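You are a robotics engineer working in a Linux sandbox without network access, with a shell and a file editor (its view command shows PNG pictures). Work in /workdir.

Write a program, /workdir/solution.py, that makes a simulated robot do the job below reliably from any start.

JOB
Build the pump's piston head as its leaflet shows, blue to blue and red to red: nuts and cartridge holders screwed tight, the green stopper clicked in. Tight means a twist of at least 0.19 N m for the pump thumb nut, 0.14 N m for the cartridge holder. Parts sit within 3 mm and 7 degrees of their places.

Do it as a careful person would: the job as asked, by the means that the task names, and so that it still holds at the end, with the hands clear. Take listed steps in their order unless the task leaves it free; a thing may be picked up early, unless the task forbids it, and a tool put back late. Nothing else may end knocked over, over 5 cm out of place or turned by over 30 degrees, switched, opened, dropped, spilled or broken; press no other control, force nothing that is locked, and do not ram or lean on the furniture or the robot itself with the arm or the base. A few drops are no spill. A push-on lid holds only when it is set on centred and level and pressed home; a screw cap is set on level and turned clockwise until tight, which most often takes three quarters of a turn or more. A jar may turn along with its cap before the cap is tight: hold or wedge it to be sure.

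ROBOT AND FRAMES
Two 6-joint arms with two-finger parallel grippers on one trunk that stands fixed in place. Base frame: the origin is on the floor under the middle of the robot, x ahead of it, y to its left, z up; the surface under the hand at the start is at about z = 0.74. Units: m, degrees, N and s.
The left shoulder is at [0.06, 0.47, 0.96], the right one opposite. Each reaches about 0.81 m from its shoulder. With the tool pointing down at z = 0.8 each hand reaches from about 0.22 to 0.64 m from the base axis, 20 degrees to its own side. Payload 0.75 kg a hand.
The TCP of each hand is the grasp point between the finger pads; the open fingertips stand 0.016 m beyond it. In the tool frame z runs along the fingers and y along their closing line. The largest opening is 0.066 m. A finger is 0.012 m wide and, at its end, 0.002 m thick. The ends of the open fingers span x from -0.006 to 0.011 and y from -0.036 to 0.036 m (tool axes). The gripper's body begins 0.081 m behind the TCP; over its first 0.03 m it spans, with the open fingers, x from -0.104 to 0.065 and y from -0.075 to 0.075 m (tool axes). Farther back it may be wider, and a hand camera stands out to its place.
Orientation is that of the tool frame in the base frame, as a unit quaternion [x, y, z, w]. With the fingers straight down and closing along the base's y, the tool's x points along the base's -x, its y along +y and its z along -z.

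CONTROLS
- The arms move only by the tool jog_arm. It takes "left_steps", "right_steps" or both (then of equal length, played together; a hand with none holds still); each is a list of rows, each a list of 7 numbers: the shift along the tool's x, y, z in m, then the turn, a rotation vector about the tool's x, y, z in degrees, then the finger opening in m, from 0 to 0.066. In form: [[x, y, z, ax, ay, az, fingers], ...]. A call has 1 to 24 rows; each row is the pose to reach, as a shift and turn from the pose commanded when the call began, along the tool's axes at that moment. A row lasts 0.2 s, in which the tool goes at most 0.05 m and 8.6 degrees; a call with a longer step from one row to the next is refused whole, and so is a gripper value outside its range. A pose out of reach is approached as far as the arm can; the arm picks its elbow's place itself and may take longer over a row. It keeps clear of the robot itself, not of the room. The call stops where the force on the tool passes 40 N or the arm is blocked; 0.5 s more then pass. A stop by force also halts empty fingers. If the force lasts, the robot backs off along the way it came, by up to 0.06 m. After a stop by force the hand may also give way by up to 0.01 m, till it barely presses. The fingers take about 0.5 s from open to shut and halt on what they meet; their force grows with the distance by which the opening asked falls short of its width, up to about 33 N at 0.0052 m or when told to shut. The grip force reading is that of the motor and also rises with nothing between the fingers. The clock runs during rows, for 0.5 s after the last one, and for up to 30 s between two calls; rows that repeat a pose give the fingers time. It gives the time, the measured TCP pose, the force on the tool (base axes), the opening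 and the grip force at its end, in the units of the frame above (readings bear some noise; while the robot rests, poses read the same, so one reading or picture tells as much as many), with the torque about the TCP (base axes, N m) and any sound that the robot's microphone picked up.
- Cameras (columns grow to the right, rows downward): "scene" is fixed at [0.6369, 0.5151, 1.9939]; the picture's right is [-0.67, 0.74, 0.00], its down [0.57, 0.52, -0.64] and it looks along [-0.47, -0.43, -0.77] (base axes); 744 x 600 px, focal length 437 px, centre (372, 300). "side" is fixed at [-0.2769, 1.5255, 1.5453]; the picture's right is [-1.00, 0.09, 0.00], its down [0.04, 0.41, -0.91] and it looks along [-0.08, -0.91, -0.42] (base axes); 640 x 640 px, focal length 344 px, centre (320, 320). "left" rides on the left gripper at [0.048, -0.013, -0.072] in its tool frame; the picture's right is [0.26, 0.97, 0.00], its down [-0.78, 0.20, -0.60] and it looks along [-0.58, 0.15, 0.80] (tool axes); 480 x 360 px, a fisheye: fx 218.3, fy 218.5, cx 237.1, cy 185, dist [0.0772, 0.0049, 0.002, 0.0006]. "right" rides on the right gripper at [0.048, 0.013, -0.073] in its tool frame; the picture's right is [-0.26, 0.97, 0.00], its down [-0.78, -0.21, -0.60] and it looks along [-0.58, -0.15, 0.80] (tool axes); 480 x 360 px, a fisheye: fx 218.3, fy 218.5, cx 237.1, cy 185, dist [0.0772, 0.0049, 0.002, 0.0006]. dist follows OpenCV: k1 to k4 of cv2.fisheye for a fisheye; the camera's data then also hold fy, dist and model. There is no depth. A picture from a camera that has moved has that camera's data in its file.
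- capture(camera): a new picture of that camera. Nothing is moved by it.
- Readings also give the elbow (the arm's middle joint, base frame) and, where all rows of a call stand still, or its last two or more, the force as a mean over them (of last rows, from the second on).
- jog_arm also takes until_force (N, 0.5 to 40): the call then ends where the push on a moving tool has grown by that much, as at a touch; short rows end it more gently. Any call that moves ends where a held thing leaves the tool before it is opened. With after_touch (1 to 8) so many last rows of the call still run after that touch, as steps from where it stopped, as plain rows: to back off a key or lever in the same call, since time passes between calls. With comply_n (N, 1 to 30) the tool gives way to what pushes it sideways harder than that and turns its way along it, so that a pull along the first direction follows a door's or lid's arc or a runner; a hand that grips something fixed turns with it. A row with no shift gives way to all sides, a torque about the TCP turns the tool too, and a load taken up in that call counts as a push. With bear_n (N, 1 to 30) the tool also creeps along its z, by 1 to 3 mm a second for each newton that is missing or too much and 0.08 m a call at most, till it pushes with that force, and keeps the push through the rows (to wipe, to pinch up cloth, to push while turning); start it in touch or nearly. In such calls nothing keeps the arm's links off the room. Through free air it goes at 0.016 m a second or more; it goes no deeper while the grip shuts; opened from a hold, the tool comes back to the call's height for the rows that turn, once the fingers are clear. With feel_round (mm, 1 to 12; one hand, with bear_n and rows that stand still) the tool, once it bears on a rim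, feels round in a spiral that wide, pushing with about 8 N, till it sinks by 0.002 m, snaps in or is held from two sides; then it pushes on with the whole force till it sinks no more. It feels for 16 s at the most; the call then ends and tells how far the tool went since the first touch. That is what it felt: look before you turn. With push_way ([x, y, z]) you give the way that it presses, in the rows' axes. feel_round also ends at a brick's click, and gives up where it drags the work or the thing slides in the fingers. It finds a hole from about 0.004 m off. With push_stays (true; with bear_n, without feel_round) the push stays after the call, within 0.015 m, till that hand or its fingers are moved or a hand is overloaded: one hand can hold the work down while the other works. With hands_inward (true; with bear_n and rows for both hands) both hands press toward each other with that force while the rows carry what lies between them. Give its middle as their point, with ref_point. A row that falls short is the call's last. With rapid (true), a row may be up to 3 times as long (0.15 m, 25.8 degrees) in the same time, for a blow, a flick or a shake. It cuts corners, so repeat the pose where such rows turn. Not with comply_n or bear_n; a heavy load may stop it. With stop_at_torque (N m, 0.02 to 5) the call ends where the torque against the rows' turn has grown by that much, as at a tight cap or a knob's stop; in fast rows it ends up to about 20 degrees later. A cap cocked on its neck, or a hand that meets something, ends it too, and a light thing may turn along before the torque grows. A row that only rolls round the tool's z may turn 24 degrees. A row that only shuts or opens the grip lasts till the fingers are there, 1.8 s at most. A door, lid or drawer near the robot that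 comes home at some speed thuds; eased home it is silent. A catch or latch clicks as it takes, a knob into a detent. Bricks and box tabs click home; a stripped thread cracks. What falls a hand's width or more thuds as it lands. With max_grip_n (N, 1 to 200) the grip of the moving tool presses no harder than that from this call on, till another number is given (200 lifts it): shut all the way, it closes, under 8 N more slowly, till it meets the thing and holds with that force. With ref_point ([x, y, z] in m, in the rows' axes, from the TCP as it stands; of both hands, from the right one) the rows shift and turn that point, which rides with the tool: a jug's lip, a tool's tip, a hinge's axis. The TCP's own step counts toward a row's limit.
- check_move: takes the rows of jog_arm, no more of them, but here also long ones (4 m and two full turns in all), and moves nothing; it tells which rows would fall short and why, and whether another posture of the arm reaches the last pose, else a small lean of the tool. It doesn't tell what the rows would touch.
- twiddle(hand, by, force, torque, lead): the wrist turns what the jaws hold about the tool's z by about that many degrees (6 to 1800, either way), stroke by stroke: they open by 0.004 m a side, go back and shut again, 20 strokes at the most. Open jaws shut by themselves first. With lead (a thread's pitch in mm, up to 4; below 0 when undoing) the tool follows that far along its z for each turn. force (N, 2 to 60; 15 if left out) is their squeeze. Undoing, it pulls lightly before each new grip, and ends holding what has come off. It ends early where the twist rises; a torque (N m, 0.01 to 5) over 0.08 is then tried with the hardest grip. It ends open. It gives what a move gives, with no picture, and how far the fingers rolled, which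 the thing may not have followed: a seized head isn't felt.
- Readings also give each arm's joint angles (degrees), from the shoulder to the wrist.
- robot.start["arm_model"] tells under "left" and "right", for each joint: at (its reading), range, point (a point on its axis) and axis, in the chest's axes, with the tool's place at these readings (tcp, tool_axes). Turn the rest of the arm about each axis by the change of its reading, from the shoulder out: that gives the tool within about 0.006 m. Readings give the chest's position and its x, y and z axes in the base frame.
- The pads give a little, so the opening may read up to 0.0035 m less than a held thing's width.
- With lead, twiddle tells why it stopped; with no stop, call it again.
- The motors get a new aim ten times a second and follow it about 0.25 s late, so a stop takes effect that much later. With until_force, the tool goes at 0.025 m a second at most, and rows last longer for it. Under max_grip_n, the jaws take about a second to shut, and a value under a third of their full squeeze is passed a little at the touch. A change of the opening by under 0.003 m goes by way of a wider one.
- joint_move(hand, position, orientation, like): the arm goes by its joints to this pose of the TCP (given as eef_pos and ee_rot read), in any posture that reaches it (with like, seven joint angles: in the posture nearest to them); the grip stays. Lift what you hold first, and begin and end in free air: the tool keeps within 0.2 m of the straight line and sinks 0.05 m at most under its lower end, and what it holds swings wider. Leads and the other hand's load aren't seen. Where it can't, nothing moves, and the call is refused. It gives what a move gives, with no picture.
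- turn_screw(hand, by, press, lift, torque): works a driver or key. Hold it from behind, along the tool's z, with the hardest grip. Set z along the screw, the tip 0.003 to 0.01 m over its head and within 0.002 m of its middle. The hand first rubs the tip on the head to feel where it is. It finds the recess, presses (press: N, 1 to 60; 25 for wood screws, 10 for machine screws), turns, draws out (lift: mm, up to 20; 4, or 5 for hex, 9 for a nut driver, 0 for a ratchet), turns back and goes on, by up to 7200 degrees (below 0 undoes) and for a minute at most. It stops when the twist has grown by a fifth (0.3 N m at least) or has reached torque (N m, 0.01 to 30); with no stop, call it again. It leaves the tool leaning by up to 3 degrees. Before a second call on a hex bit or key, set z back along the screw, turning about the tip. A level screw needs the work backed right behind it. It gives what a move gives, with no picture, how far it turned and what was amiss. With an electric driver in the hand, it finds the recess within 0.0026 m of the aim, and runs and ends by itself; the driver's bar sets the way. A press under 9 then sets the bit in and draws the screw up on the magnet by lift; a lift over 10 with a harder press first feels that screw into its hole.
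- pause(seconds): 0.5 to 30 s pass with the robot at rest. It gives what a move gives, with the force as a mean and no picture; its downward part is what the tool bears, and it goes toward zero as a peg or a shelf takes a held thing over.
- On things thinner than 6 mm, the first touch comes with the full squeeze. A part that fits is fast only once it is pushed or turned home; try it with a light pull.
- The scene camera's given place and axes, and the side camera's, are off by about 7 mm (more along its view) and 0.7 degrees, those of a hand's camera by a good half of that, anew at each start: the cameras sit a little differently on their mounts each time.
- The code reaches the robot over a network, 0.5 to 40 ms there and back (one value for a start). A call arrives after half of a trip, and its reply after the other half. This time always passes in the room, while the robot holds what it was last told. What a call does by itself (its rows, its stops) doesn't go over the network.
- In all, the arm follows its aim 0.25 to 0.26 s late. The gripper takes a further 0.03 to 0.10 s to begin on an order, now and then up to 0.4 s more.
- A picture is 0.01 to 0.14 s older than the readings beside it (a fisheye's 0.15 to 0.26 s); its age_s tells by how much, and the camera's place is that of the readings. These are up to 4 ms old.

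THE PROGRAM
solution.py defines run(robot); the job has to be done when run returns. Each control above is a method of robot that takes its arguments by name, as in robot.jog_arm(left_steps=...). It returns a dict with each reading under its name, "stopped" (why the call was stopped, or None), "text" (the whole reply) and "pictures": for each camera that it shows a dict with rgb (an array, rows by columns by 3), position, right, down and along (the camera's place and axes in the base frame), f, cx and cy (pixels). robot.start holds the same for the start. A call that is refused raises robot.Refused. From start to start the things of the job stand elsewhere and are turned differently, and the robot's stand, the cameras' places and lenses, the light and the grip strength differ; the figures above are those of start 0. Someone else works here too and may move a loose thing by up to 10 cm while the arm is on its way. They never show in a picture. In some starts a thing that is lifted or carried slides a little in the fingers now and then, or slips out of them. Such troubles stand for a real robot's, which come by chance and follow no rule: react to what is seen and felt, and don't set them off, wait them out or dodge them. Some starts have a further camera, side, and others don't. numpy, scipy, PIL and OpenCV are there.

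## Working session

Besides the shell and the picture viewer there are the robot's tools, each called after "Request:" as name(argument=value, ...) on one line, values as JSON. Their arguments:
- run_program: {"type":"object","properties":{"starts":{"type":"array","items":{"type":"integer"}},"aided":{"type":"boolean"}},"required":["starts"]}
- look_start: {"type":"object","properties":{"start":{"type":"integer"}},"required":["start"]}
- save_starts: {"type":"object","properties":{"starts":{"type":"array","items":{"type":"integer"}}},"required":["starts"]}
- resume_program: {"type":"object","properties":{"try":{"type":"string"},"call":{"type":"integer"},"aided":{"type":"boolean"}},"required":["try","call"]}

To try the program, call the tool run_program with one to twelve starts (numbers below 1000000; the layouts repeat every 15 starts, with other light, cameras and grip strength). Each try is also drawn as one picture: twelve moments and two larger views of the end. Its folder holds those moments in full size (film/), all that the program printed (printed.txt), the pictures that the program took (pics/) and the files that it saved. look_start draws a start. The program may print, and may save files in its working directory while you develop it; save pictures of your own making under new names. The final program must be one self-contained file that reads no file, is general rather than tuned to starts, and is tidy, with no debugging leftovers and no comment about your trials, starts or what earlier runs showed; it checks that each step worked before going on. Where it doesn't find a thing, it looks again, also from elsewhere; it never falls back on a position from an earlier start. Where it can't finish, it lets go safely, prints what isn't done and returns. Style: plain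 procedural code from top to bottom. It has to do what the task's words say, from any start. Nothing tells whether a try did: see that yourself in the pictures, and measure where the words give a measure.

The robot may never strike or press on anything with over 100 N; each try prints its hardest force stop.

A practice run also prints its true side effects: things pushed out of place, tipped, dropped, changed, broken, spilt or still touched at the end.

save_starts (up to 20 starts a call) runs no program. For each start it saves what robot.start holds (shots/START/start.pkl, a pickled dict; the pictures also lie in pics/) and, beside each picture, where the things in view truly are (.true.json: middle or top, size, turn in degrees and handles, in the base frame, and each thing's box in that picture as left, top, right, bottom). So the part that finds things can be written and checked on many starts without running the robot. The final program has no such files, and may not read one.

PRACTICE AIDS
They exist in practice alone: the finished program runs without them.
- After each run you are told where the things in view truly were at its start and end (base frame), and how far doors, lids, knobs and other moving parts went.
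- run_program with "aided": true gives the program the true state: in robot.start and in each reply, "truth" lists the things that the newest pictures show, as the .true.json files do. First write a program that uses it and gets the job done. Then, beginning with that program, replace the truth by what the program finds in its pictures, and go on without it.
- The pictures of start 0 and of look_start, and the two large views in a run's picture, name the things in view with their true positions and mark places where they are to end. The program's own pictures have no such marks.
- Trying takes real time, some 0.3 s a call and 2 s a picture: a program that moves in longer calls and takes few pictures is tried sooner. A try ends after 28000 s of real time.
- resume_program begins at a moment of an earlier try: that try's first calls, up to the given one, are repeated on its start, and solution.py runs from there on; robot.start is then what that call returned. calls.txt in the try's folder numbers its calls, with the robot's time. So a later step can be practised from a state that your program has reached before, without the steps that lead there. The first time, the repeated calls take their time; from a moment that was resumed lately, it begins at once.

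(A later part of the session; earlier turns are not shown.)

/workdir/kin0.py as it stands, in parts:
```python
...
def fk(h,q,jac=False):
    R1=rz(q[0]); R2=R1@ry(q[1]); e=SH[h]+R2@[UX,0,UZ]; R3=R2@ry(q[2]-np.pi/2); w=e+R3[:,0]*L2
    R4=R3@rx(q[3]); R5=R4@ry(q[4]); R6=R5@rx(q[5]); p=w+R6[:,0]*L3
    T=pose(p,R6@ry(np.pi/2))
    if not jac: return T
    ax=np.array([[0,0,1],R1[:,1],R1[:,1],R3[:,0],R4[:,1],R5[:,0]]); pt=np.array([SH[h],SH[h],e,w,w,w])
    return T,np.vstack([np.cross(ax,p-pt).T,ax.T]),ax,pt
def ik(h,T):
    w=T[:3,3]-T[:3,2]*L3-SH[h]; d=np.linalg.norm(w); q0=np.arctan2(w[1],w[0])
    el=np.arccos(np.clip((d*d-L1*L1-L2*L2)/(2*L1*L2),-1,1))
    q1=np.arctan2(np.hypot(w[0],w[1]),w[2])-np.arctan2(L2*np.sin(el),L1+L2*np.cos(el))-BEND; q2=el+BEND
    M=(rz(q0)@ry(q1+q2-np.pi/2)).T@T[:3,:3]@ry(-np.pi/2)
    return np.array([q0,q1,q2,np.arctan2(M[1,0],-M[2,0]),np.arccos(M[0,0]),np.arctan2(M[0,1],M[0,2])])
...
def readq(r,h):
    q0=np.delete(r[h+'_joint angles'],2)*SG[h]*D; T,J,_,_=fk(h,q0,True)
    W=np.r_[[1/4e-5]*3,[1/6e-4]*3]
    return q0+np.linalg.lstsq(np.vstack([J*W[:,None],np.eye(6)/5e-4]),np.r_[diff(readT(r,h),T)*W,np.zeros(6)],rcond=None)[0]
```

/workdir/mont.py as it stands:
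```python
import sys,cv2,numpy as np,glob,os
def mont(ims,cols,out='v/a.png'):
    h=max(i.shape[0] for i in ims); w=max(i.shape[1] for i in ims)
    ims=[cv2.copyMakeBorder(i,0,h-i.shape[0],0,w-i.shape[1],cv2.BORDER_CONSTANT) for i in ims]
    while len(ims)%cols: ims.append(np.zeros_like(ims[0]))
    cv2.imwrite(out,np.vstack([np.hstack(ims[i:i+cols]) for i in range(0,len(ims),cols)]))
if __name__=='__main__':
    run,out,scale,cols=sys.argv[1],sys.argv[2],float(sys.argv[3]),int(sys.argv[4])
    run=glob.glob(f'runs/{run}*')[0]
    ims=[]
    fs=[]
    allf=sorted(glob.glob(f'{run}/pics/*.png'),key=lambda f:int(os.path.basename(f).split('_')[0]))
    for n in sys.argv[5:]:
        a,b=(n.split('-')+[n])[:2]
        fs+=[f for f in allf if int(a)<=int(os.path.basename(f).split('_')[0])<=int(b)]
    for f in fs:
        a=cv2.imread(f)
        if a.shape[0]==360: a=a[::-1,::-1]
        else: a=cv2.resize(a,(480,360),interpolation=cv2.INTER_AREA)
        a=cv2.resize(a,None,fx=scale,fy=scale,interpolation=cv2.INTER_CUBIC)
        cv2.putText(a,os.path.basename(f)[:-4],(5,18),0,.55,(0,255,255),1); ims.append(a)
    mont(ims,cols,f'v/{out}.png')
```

View /workdir/v/a.png

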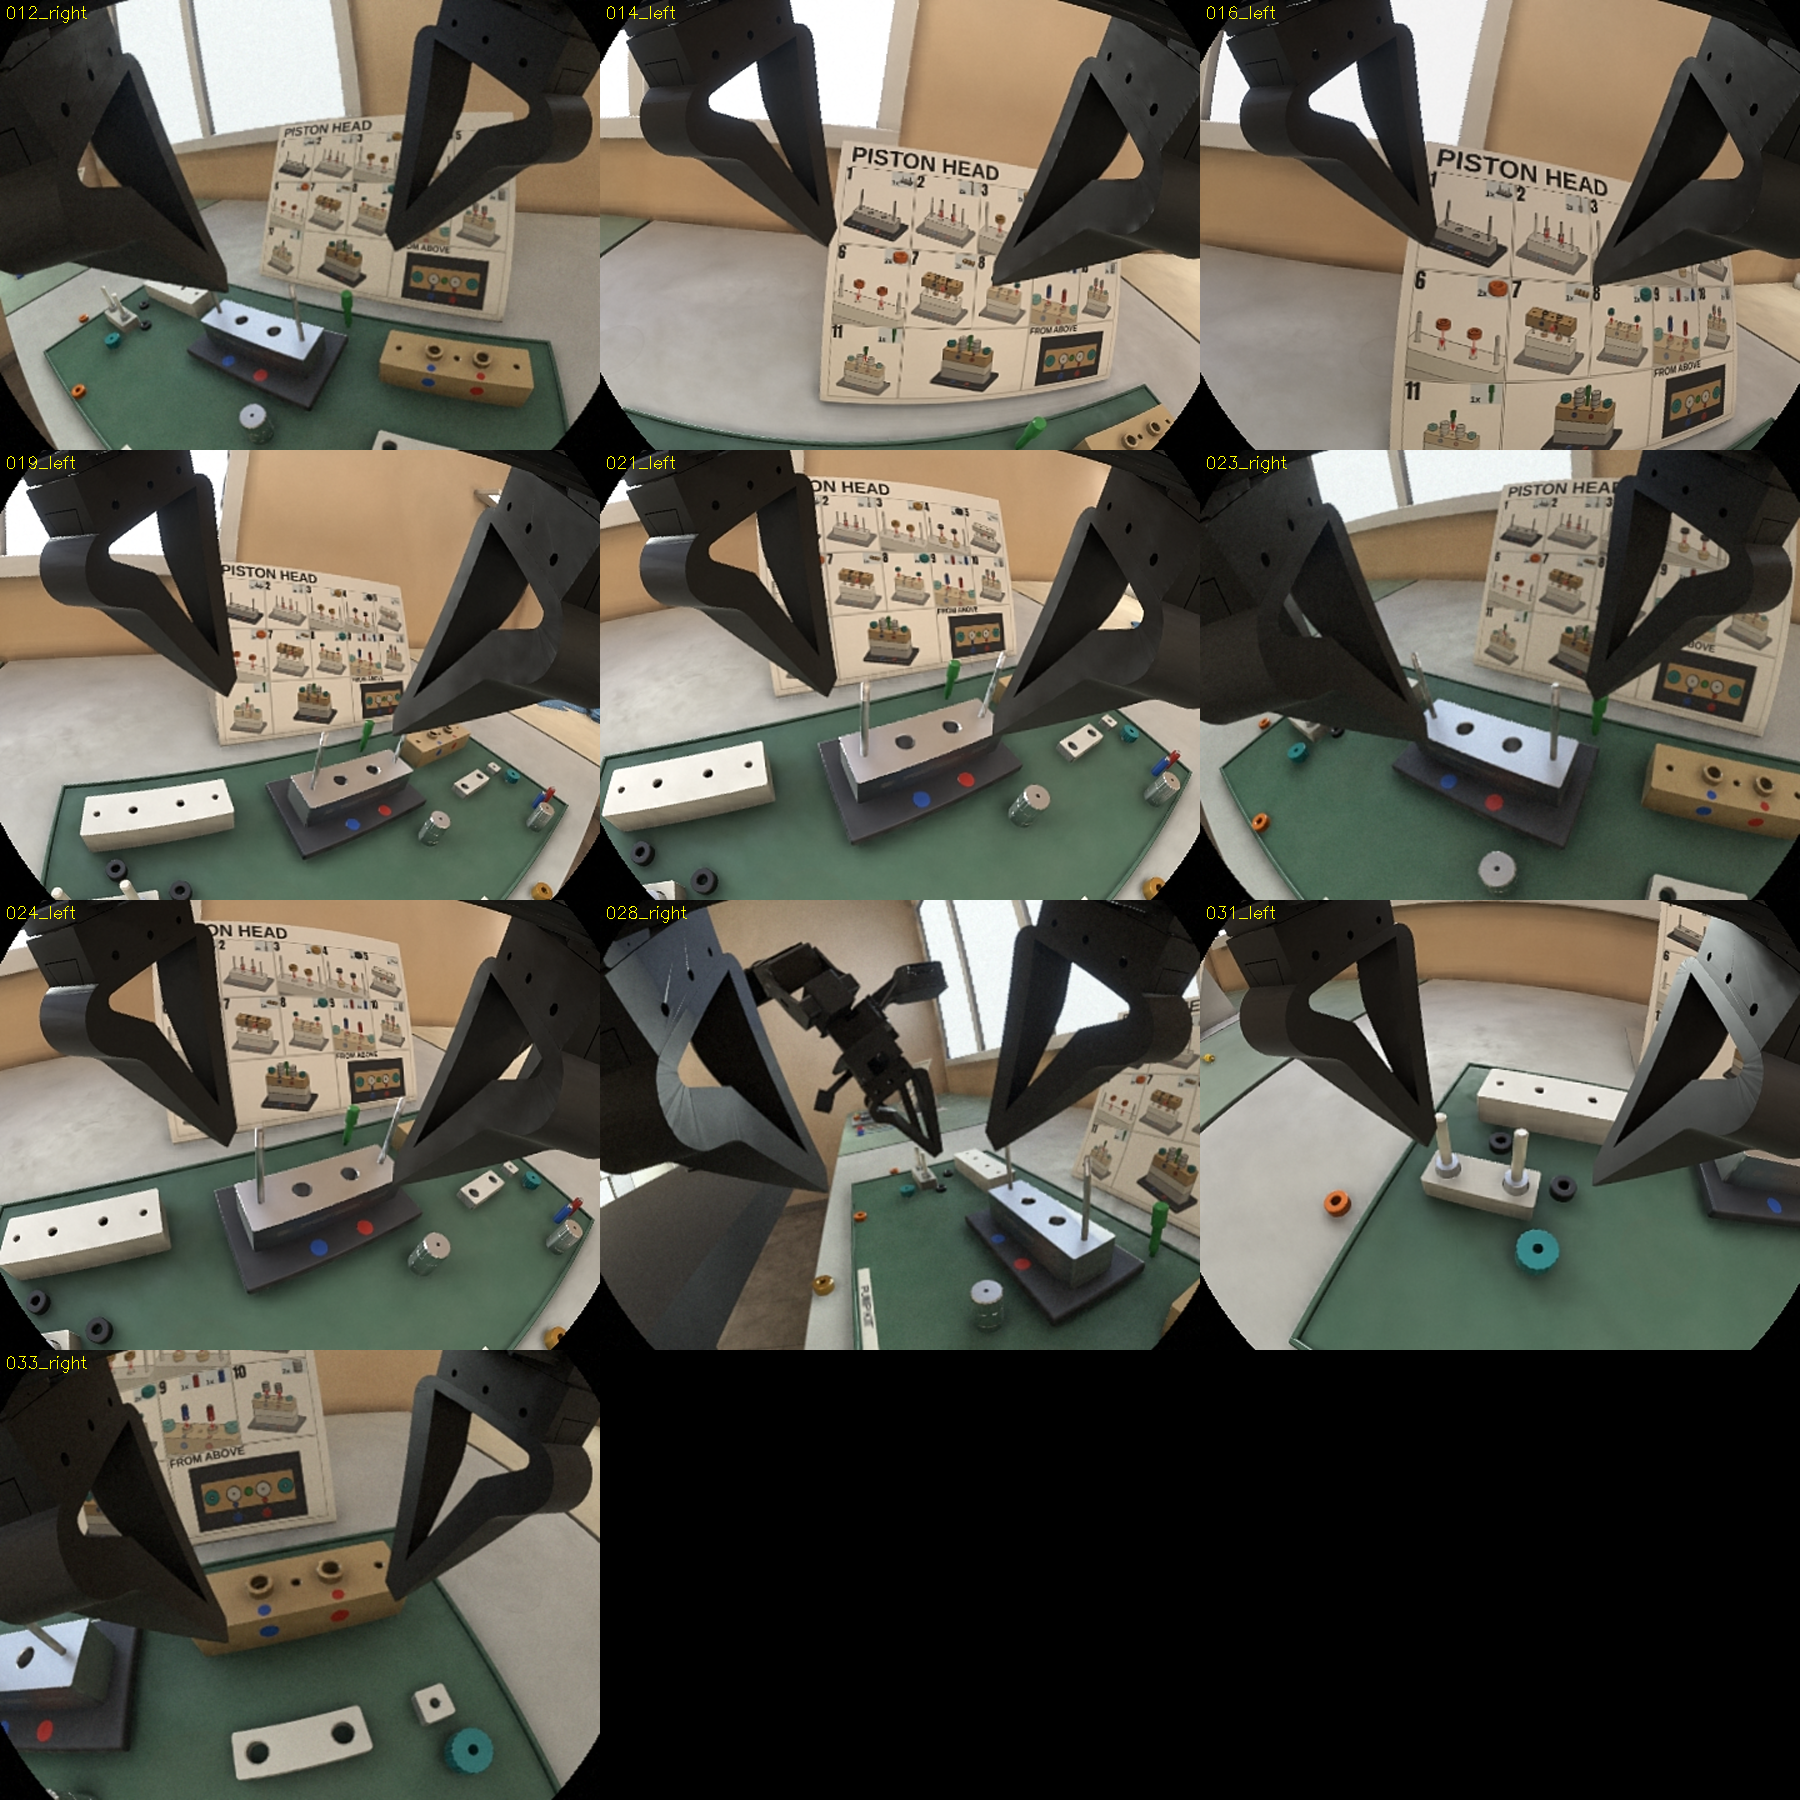

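```bash
cd /workdir && cat id1.py id2.py; cat > id3.py <<'E'
from kin0 import *
np.set_printoptions(precision=2,suppress=True,linewidth=170)
for s in (0,2,3,5,9,13):
    st,log=pickle.load(open(f'runs/003_start{s}/log.pkl','rb'))
    for h in ('left','right'):
        rows=[];qp=None
        for n,k,r,c in log:
            if n=='capture' or h not in c: continue
            q=readq(r,h); T,J,ax,pt=fk(h,q,True)
            if qp is not None and n=='jog_arm':
                # gravity levers
                ms=[(.8,(pt[1]+pt[2])/2,2),(.75,(pt[2]+pt[3])/2,3),(.9,pt[3]+T[:3,2]*.085,6)]
                tau=np.array([sum(m*9.81*np.cross(p-pt[j],[0,0,-1])@ax[j] for m,p,nj in ms if j<nj) for j in range(6)])
                w=np.r_[r[h+'_contact_force'],r[h+'_ft_torque']]
                rows.append((q-qp,q-ik(h,c[h]),tau,J.T@w))
            qp=q
        dq,lag,tau,tq=map(np.array,zip(*rows))
        out=''
        for j in range(6):
            for sg in (1,-1):
                m=dq[:,j]*sg>1*D
                if m.sum()<3: out+=' [ - ]'; continue
                if j in(1,2):
                    A=np.c_[np.ones(m.sum()),tau[m,j]-(7.5 if j==1 else 3.8)]; x=np.linalg.lstsq(A,lag[m,j]/D,rcond=None)[0]; out+=' [%.2f %.2f ±%.2f]'%(*x,np.std(A@x-lag[m,j]/D))
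                else: out+=' %.2f±%.2f'%(lag[m,j].mean()/D,lag[m,j].std()/D)
            out+=' |'
        print(s,h[0],out)
        if h=='right': print('    kp',[ (round(np.polyfit(lag[:,j],tq[:,j],1)[0]), round(float(np.corrcoef(lag[:,j],tq[:,j])[0,1]),2)) for j in range(6)], tau.min(0),tau.max(0))
E
python3 id3.py
```

```text
from kin0 import *
import sys
np.set_printoptions(precision=2,suppress=True,linewidth=170,sign=' ',floatmode='fixed')
st,log=pickle.load(open('runs/003_start0/log.pkl','rb'))
print([t for t in pickle.load(open('runs/003_start2/log.pkl','rb'))[1][-1][2]['truth'] if 'drive' in t['name'] or 'stopper' in t['name']])
h='right'; q0=None
for n,k,r,cmd in log:
    if n=='capture' or h not in cmd: continue
    qc=ik(h,cmd[h]); q=readq(r,h)
    if q0 is None: q0=qc; print(q0/D)
    J=fk(h,q,True)[1]
    print(n[:3],'%5.1f %6.2f'%(r['time_s'],(qc-q0)[0]/D),(q-qc)/D, (q-q0)/D if np.abs(q-q0).max()<.1 else '', np.array(r[h+'_contact_force']).round(0).astype(int))
from kin0 import *
import sys
np.set_printoptions(precision=2,suppress=True,linewidth=170,sign=' ',floatmode='fixed')
st,log=pickle.load(open(sys.argv[1]+'/log.pkl','rb'))
for h in ('right','left'):
  prev=None; pj=None
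  for n,k,r,cmd in log:
    if n!='jog_arm': continue
    qc=ik(h,cmd[h]); p=np.array(r[h+'_eef_pos'])
    if prev is not None:
        j=np.argmax(np.abs(qc-prev)); key=(j,round((qc-prev)[j]/D,2) if abs((qc-prev)[j])<D else 1.5)
        J=fk(h,qc,True)[1][:3,j]
        if key!=pj: print('\n',h,key,'mm/step %.2f'%(np.linalg.norm(J)*(qc-prev)[j]*1e3)); pj=key
        d=p-pp; a=d@J/np.linalg.norm(J)
        print('%.1f(%.1f)'%(a*1e3,np.sqrt(max(0,d@d-a*a))*1e3),end=' ')
    prev=qc; pp=p
0 l  -0.22±0.16 0.15±0.11 | [0.11 0.12 ±0.13] [2.83 0.27 ±0.10] | [0.17 1.64 ±0.19] [0.99 -0.85 ±0.24] | -0.23±0.18 0.33±0.22 | -0.26±0.08 0.38±0.11 | -0.20±0.45 0.18±0.24 |
0 r  -0.24±0.11 0.16±0.12 | [0.15 -0.02 ±0.07] [2.61 0.22 ±0.10] | [-0.07 0.98 ±0.23] [0.79 -0.31 ±0.17] | -0.23±0.25 0.36±0.20 | -0.14±0.19 0.43±0.29 | -0.47±0.20 0.24±0.19 |
    kp [(34, 0.32), (-28, -0.5), (271, 0.77), (15, 0.4), (-213, -0.54), (2, 0.27)] [ 0.    3.97  3.44 -0.12 -0.01 -0.  ] [0.   8.21 3.82 0.04 0.33 0.  ]
2 l  -0.24±0.04 0.21±0.06 | [0.22 0.12 ±0.08] [2.63 0.29 ±0.11] | [-0.22 -0.27 ±0.11] [0.84 0.14 ±0.08] | -0.14±0.10 0.22±0.11 | -0.25±0.15 0.42±0.17 | -0.27±0.13 0.18±0.18 |
2 r  -0.27±0.05 0.24±0.06 | [0.12 0.15 ±0.20] [1.95 -0.33 ±0.00] | [-0.14 1.82 ±0.19] [1.45 -4.87 ±0.31] | -0.16±0.17 0.37±0.22 | -0.17±0.40 0.40±0.23 | -0.26±0.19 0.20±0.17 |
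    kp [(71, 0.48), (-27, -0.45), (170, 0.47), (17, 0.58), (-66, -0.15), (-1, -0.11)] [ 0.    5.64  3.69 -0.09  0.09 -0.  ] [0.   9.38 4.07 0.11 0.32 0.  ]
3 l  -0.02±0.04 0.27±0.06 | [0.43 0.11 ±0.06] [2.63 0.30 ±0.03] | [-0.34 -0.08 ±0.06] [0.74 -0.04 ±0.06] | -0.27±0.11 0.03±0.21 | -0.09±0.03 0.52±0.12 | 0.03±0.19 0.52±0.12 |
3 r  -0.15±0.06 0.27±0.08 | [0.34 0.17 ±0.08] [2.60 0.30 ±0.05] | [0.16 0.95 ±0.29] [0.75 -1.03 ±0.20] | -0.16±0.12 0.42±0.18 | -0.07±0.26 0.39±0.08 | -0.37±0.10 0.21±0.21 |
    kp [(67, 0.51), (-57, -0.63), (306, 0.65), (16, 0.38), (-182, -0.35), (3, 0.36)] [ 0.    5.06  3.3  -0.03 -0.02 -0.  ] [0.   9.2  3.95 0.13 0.29 0.  ]
5 l  -0.15±0.07 0.18±0.14 | [0.20 0.05 ±0.15] [2.76 0.29 ±0.04] | [-0.24 0.03 ±0.12] [0.90 0.65 ±0.20] | -0.28±0.18 0.13±0.14 | -0.22±0.09 0.32±0.19 | -0.26±0.11 0.30±0.17 |
5 r  -0.15±0.05 0.17±0.06 | [0.24 0.07 ±0.07] [2.16 0.05 ±0.09] | [0.05 0.84 ±0.06] [0.75 -0.67 ±0.31] | -0.18±0.22 0.15±0.22 | -0.16±0.12 0.25±0.21 | -0.31±0.09 0.33±0.20 |
    kp [(42, 0.33), (-24, -0.45), (244, 0.76), (12, 0.33), (-225, -0.55), (3, 0.48)] [ 0.    5.33  3.47 -0.15  0.   -0.  ] [0.   8.88 3.86 0.15 0.25 0.  ]
9 l  -0.14±0.16 0.02±0.07 | [0.24 -0.02 ±0.14] [2.62 0.36 ±0.13] | [0.24 1.23 ±0.16] [0.79 -0.90 ±0.32] | -0.09±0.19 0.34±0.18 | -0.16±0.29 0.41±0.10 | -0.14±0.38 0.12±0.24 |
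9 r  -0.19±0.16 0.10±0.11 | [0.23 0.07 ±0.10] [2.62 0.21 ±0.19] | [-0.04 0.75 ±0.32] [0.81 -0.08 ±0.15] | -0.12±0.23 0.04±0.15 | -0.22±0.27 0.52±0.29 | -0.28±0.17 0.17±0.30 |
    kp [(32, 0.39), (-27, -0.61), (287, 0.83), (16, 0.42), (-224, -0.66), (4, 0.5)] [ 0.    4.05  3.19 -0.09 -0.02 -0.  ] [0.   7.62 3.78 0.04 0.27 0.  ]
13 l  -0.12±0.09 0.18±0.08 | [0.16 0.17 ±0.11] [2.68 0.23 ±0.09] | [-0.05 0.24 ±0.15] [0.77 -1.54 ±0.30] | -0.19±0.12 0.19±0.15 | -0.02±0.34 0.20±0.23 | -0.09±0.14 0.26±0.12 |
13 r  -0.05±0.07 0.22±0.04 | [0.28 0.19 ±0.16] [2.72 0.23 ±0.08] | [-0.08 -0.29 ±0.12] [0.64 -0.05 ±0.33] | -0.23±0.22 0.08±0.08 | 0.13±0.17 0.29±0.16 | -0.25±0.20 0.34±0.27 |
    kp [(-10, -0.07), (-15, -0.35), (309, 0.77), (14, 0.51), (-219, -0.47), (2, 0.3)] [ 0.    4.69  3.48 -0.13  0.04 -0.  ] [0.   8.32 3.9  0.14 0.3  0.  ]
```

```bash
cd /workdir && python3 id2.py runs/004_start0; tail -32 solution.py
```

```text
 right (np.int64(0), np.float64(0.04)) mm/step 0.38
0.0(0.3) 0.2(0.8) 0.0(0.2) 0.1(1.0) 1.8(0.9) 0.0(0.2) 0.0(0.0) 0.5(0.1) 0.4(0.2) 0.7(0.1) 0.6(1.1) 0.6(0.2) 0.1(0.1) 0.2(1.3) -0.1(0.6) 0.1(0.2) 0.0(0.0) 0.8(0.2) 1.0(0.0) 0.1(0.1) 0.1(0.1) 0.8(0.2) 0.1(0.1) 1.3(0.1) 
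 right (np.int64(0), np.float64(-0.04)) mm/step -0.38
0.1(0.1) 0.0(0.0) 0.0(0.0) -0.1(0.1) -0.1(0.1) 0.0(0.0) -0.9(0.3) -0.1(0.1) -0.8(0.1) -0.8(0.2) -1.0(0.2) -0.1(0.3) -0.0(0.3) -0.1(0.2) -0.6(0.4) 0.2(1.7) -0.6(0.2) -1.0(0.1) -0.1(0.1) -0.8(0.2) -0.1(0.1) -1.1(0.3) -0.1(0.1) -0.1(0.1) -0.1(0.1) 
 right (np.int64(4), np.float64(0.08)) mm/step 0.28
0.0(0.5) 0.2(0.3) 0.2(0.2) 0.3(0.3) 0.2(0.2) 0.1(0.1) 1.7(1.7) 0.4(0.1) 0.1(0.1) 1.0(0.2) -0.1(0.1) 0.0(0.0) 0.7(0.0) -0.1(0.1) 1.0(0.6) 0.1(0.1) 0.0(0.1) 0.5(0.1) 0.5(0.3) 0.0(0.0) 
 right (np.int64(4), np.float64(-0.08)) mm/step -0.28
0.1(0.0) -0.2(0.2) -0.8(0.7) 0.1(0.1) -0.1(0.0) 0.0(0.0) 0.0(0.1) -0.1(0.1) -0.2(0.1) -0.6(1.7) 0.1(0.1) 0.0(0.0) -0.1(0.0) 0.0(0.0) -0.1(0.1) -1.1(0.0) -0.1(0.1) -0.2(0.2) -0.1(0.1) -1.5(1.6) 
 right (np.int64(1), np.float64(0.06)) mm/step 0.56
-0.1(0.1) 0.0(0.0) 0.1(0.1) 0.0(0.0) 0.2(0.6) 0.1(0.2) 0.2(0.1) 0.1(0.6) 1.3(0.4) 0.1(0.9) -0.0(0.1) 0.1(0.1) 0.4(0.2) 0.3(0.2) 0.5(0.6) 
 right (np.int64(2), np.float64(-0.1)) mm/step -0.72
0.1(0.2) 0.2(0.1) 0.1(0.1) -0.0(0.1) -0.0(0.1) -0.2(0.1) -0.6(1.2) 0.0(0.0) -1.8(0.1) -1.9(0.7) 0.0(0.0) -1.5(1.2) 0.0(0.1) 0.1(0.1) -0.0(0.1) -2.4(0.4) -0.4(0.1) -1.2(0.4) 0.0(0.0) -0.1(0.1) 
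 right (np.int64(0), np.float64(0.5)) mm/step 4.76
3.3(1.4) 5.1(0.1) 5.0(0.1) 3.8(0.3) 3.9(0.3) 6.7(0.2) 4.6(0.9) 4.5(0.2) 
 right (np.int64(0), np.float64(-0.5)) mm/step -4.76
-2.3(0.2) -4.9(0.1) -4.3(0.3) -5.0(1.3) -4.6(2.7) -5.0(0.8) -4.2(0.7) -5.8(0.6) 
 right (np.int64(0), 1.5) mm/step -14.29
-15.0(1.4) 11.8(1.0) -10.8(1.4) 10.5(0.3) -10.4(2.3) 11.7(2.1) -11.6(0.2) 11.8(0.7) -10.6(0.4) 9.9(0.3) -11.7(0.2) 11.7(0.4) 
 left (np.int64(0), np.float64(0.04)) mm/step 0.38
-0.0(0.1) -0.0(0.2) 0.1(0.2) 0.3(0.1) 0.1(0.1) 0.1(0.1) 0.0(0.0) 0.4(0.1) 0.2(0.1) 0.3(0.0) 0.4(0.4) 0.1(0.1) 0.3(0.1) 0.3(0.0) 0.3(0.1) 1.4(0.3) 0.1(0.1) 0.1(0.1) 0.4(0.1) 0.9(0.3) 0.1(0.0) 0.0(0.1) 1.6(0.2) 0.2(0.1) 
 left (np.int64(0), np.float64(-0.04)) mm/step -0.38
0.1(0.1) 0.1(0.1) -0.1(0.1) 0.0(0.1) -0.1(0.1) 0.0(0.0) -0.7(0.1) -0.1(0.1) -0.7(0.0) -0.2(0.2) -0.1(0.1) -0.1(0.1) -0.3(0.1) -0.1(0.1) -0.1(0.2) -1.5(0.2) -0.1(0.0) -0.3(0.2) -0.1(0.1) -0.1(0.2) -0.1(0.1) -1.3(0.1) -0.1(0.1) -0.7(0.2) -0.1(0.2) 
 left (np.int64(4), np.float64(0.08)) mm/step 0.28
0.2(0.2) 0.2(0.1) 0.1(0.2) 0.1(0.2) 0.3(0.4) 0.1(0.1) 0.1(0.1) 0.6(0.4) 0.2(0.3) 0.4(0.2) 0.1(0.0) 2.7(1.2) -0.1(0.1) 0.0(0.0) -0.1(0.1) 0.0(0.1) 0.0(0.0) -0.2(0.2) 0.5(0.1) -0.0(0.1) 
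 left (np.int64(4), np.float64(-0.08)) mm/step -0.28
-0.1(0.1) 0.2(0.1) 0.0(0.0) -0.0(0.2) 0.0(0.1) 0.0(0.0) -0.2(0.1) -0.1(0.1) -2.7(0.2) 0.1(0.2) 0.1(0.1) 0.0(0.1) -0.1(0.1) -0.2(0.7) -0.2(0.1) 0.1(0.1) -0.1(0.0) -1.1(0.7) -0.5(0.1) 0.0(0.0) 
 left (np.int64(1), np.float64(0.06)) mm/step 0.56
-0.0(0.1) -0.1(0.2) -0.0(0.4) -0.0(0.4) 0.3(0.8) 0.2(0.0) 0.1(0.0) 0.9(0.0) 0.3(0.1) 0.2(0.1) 0.2(0.2) 1.2(0.8) 0.3(0.2) 0.2(0.1) 0.3(0.2) 
 left (np.int64(2), np.float64(-0.1)) mm/step -0.72
1.2(0.6) 0.0(0.1) -0.0(0.1) -0.5(0.2) -0.5(0.3) -0.9(0.9) 0.0(0.1) -0.0(0.1) -0.2(0.1) -3.0(0.4) -1.2(0.7) -0.2(0.3) -0.0(0.1) -0.1(0.1) 0.0(0.2) -0.7(0.3) -0.2(0.1) -0.8(0.5) -0.5(0.1) -2.2(0.5) 
 left (np.int64(0), np.float64(0.5)) mm/step 4.76
2.6(0.6) 5.2(0.5) 3.8(0.2) 5.6(0.3) 4.8(1.0) 4.9(0.4) 5.2(0.3) 4.4(0.1) 
 left (np.int64(0), np.float64(-0.5)) mm/step -4.76
-1.5(0.7) -4.0(0.7) -5.4(0.2) -5.7(0.6) -2.8(0.6) -6.4(1.0) -5.5(1.2) -3.3(0.3) 
 left (np.int64(0), 1.5) mm/step -14.29
-14.4(0.4) 11.7(0.2) -11.7(1.1) 11.3(1.0) -11.0(2.6) 11.1(1.5) -11.7(0.3) 11.2(0.5) -10.7(0.2) 11.0(0.2) -10.3(1.1) 10.7(0.2)         return call('jog_arm',**k)
    def goq(qs):
        a={h:ik(h,cmd[h]) for h in qs}
        n=int(max(np.abs(qs[h]-a[h]).sum() for h in qs)/(8*D))+1
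        for i0 in range(0,n,24):
            jog({h:[fk(h,a[h]+(qs[h]-a[h])*(i+1)/n) for i in range(i0,min(n,i0+24))] for h in qs})
    def cap(c): return call('capture',camera=c)
    pis=np.mean([t['centre'] for t in robot.start['truth'] if t['name']=='pump piston'],0)
    B=np.array([pis[0]+.07,pis[1]-.275,0])
    def reach(h,p,daz=0,lo=10):
        az=np.arctan2(p[1]-SH[h][1],p[0]-SH[h][0])/D+daz
        for lean in range(lo,80,2):
            T=pose(p,tool(az,lean))
            if np.linalg.norm(p-T[:3,2]*L3-SH[h])<.585: break
        return T
    def grip(w): call('jog_arm',left_steps=[[0]*6+[w]]*3,right_steps=[[0]*6+[w]]*3)
    def go(h,p,az,lean):
        jm(h,pose(p,tool(az,lean))); call('pause',seconds=.5); cap(h)
    jm('left',pose([.45,.52,.87],tool(10,-15))); jm('right',pose([.45,-.52,.87],tool(-10,-15)))
    for w in (.066,.045,.026,.012,0):
        grip(w); cap('left'); cap('right')
    grip(.066)
    if abs(B[0]-.51)<.01 and abs(B[1])<.01:
        go('left',[.42,.25,.90],0,35);go('left',[.44,.25,.835],0,45);go('left',[.44,.25,.95],0,45)
        go('left',[.49,.075,.92],-40,45);go('left',[.505,.064,.885],-40,50);go('left',[.49,.075,.94],-40,45)
        go('left',[.47,.05,.94],-40,20);go('left',[.46,.0,.88],-20,30);go('left',[.49,.01,.85],-20,35);go('left',[.44,.05,.94],-40,20)
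        go('left',[.27,.045,.90],-60,20);go('left',[.265,.04,.80],-60,20);go('left',[.27,.045,.92],-60,20)
        go('left',[.37,.02,.95],0,60)
        go('right',[.37,-.12,.96],90,55);go('right',[.35,-.07,.96],90,55);go('right',[.40,-.2,.96],60,45)
        go('right',[.56,-.11,.90],50,40);go('right',[.57,-.105,.85],50,40);go('right',[.56,-.11,.92],50,40)
        go('right',[.40,-.06,.9],40,30);go('right',[.405,-.065,.815],40,35)
    pickle.dump((robot.start,log),open('log.pkl','wb'))
```

```bash
cd /workdir && ls runs/005_start0/pics | grep png | tail -24 | tr '\n' ' '; python3 - <<'E'
import cv2,glob
from mont import mont
fs=sorted(glob.glob('runs/005_start0/pics/*.png'))[-22:]
ims=[]
for i in (1,4,8,11,18,21):
    a=cv2.imread(fs[i])[::-1,::-1][120:340,100:350]
    ims.append(cv2.resize(a,None,fx=2.4,fy=2.4,interpolation=cv2.INTER_CUBIC))
mont(ims,3)
E
```

```text
014_left.png 015_right.png 017_left.png 018_right.png 023_left.png 027_left.png 030_left.png 034_left.png 037_left.png 040_left.png 044_left.png 047_left.png 051_left.png 054_left.png 057_left.png 061_left.png 064_left.png 068_left.png 071_right.png 075_right.png 078_right.png 082_right.png 085_right.png 088_right.png 
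```

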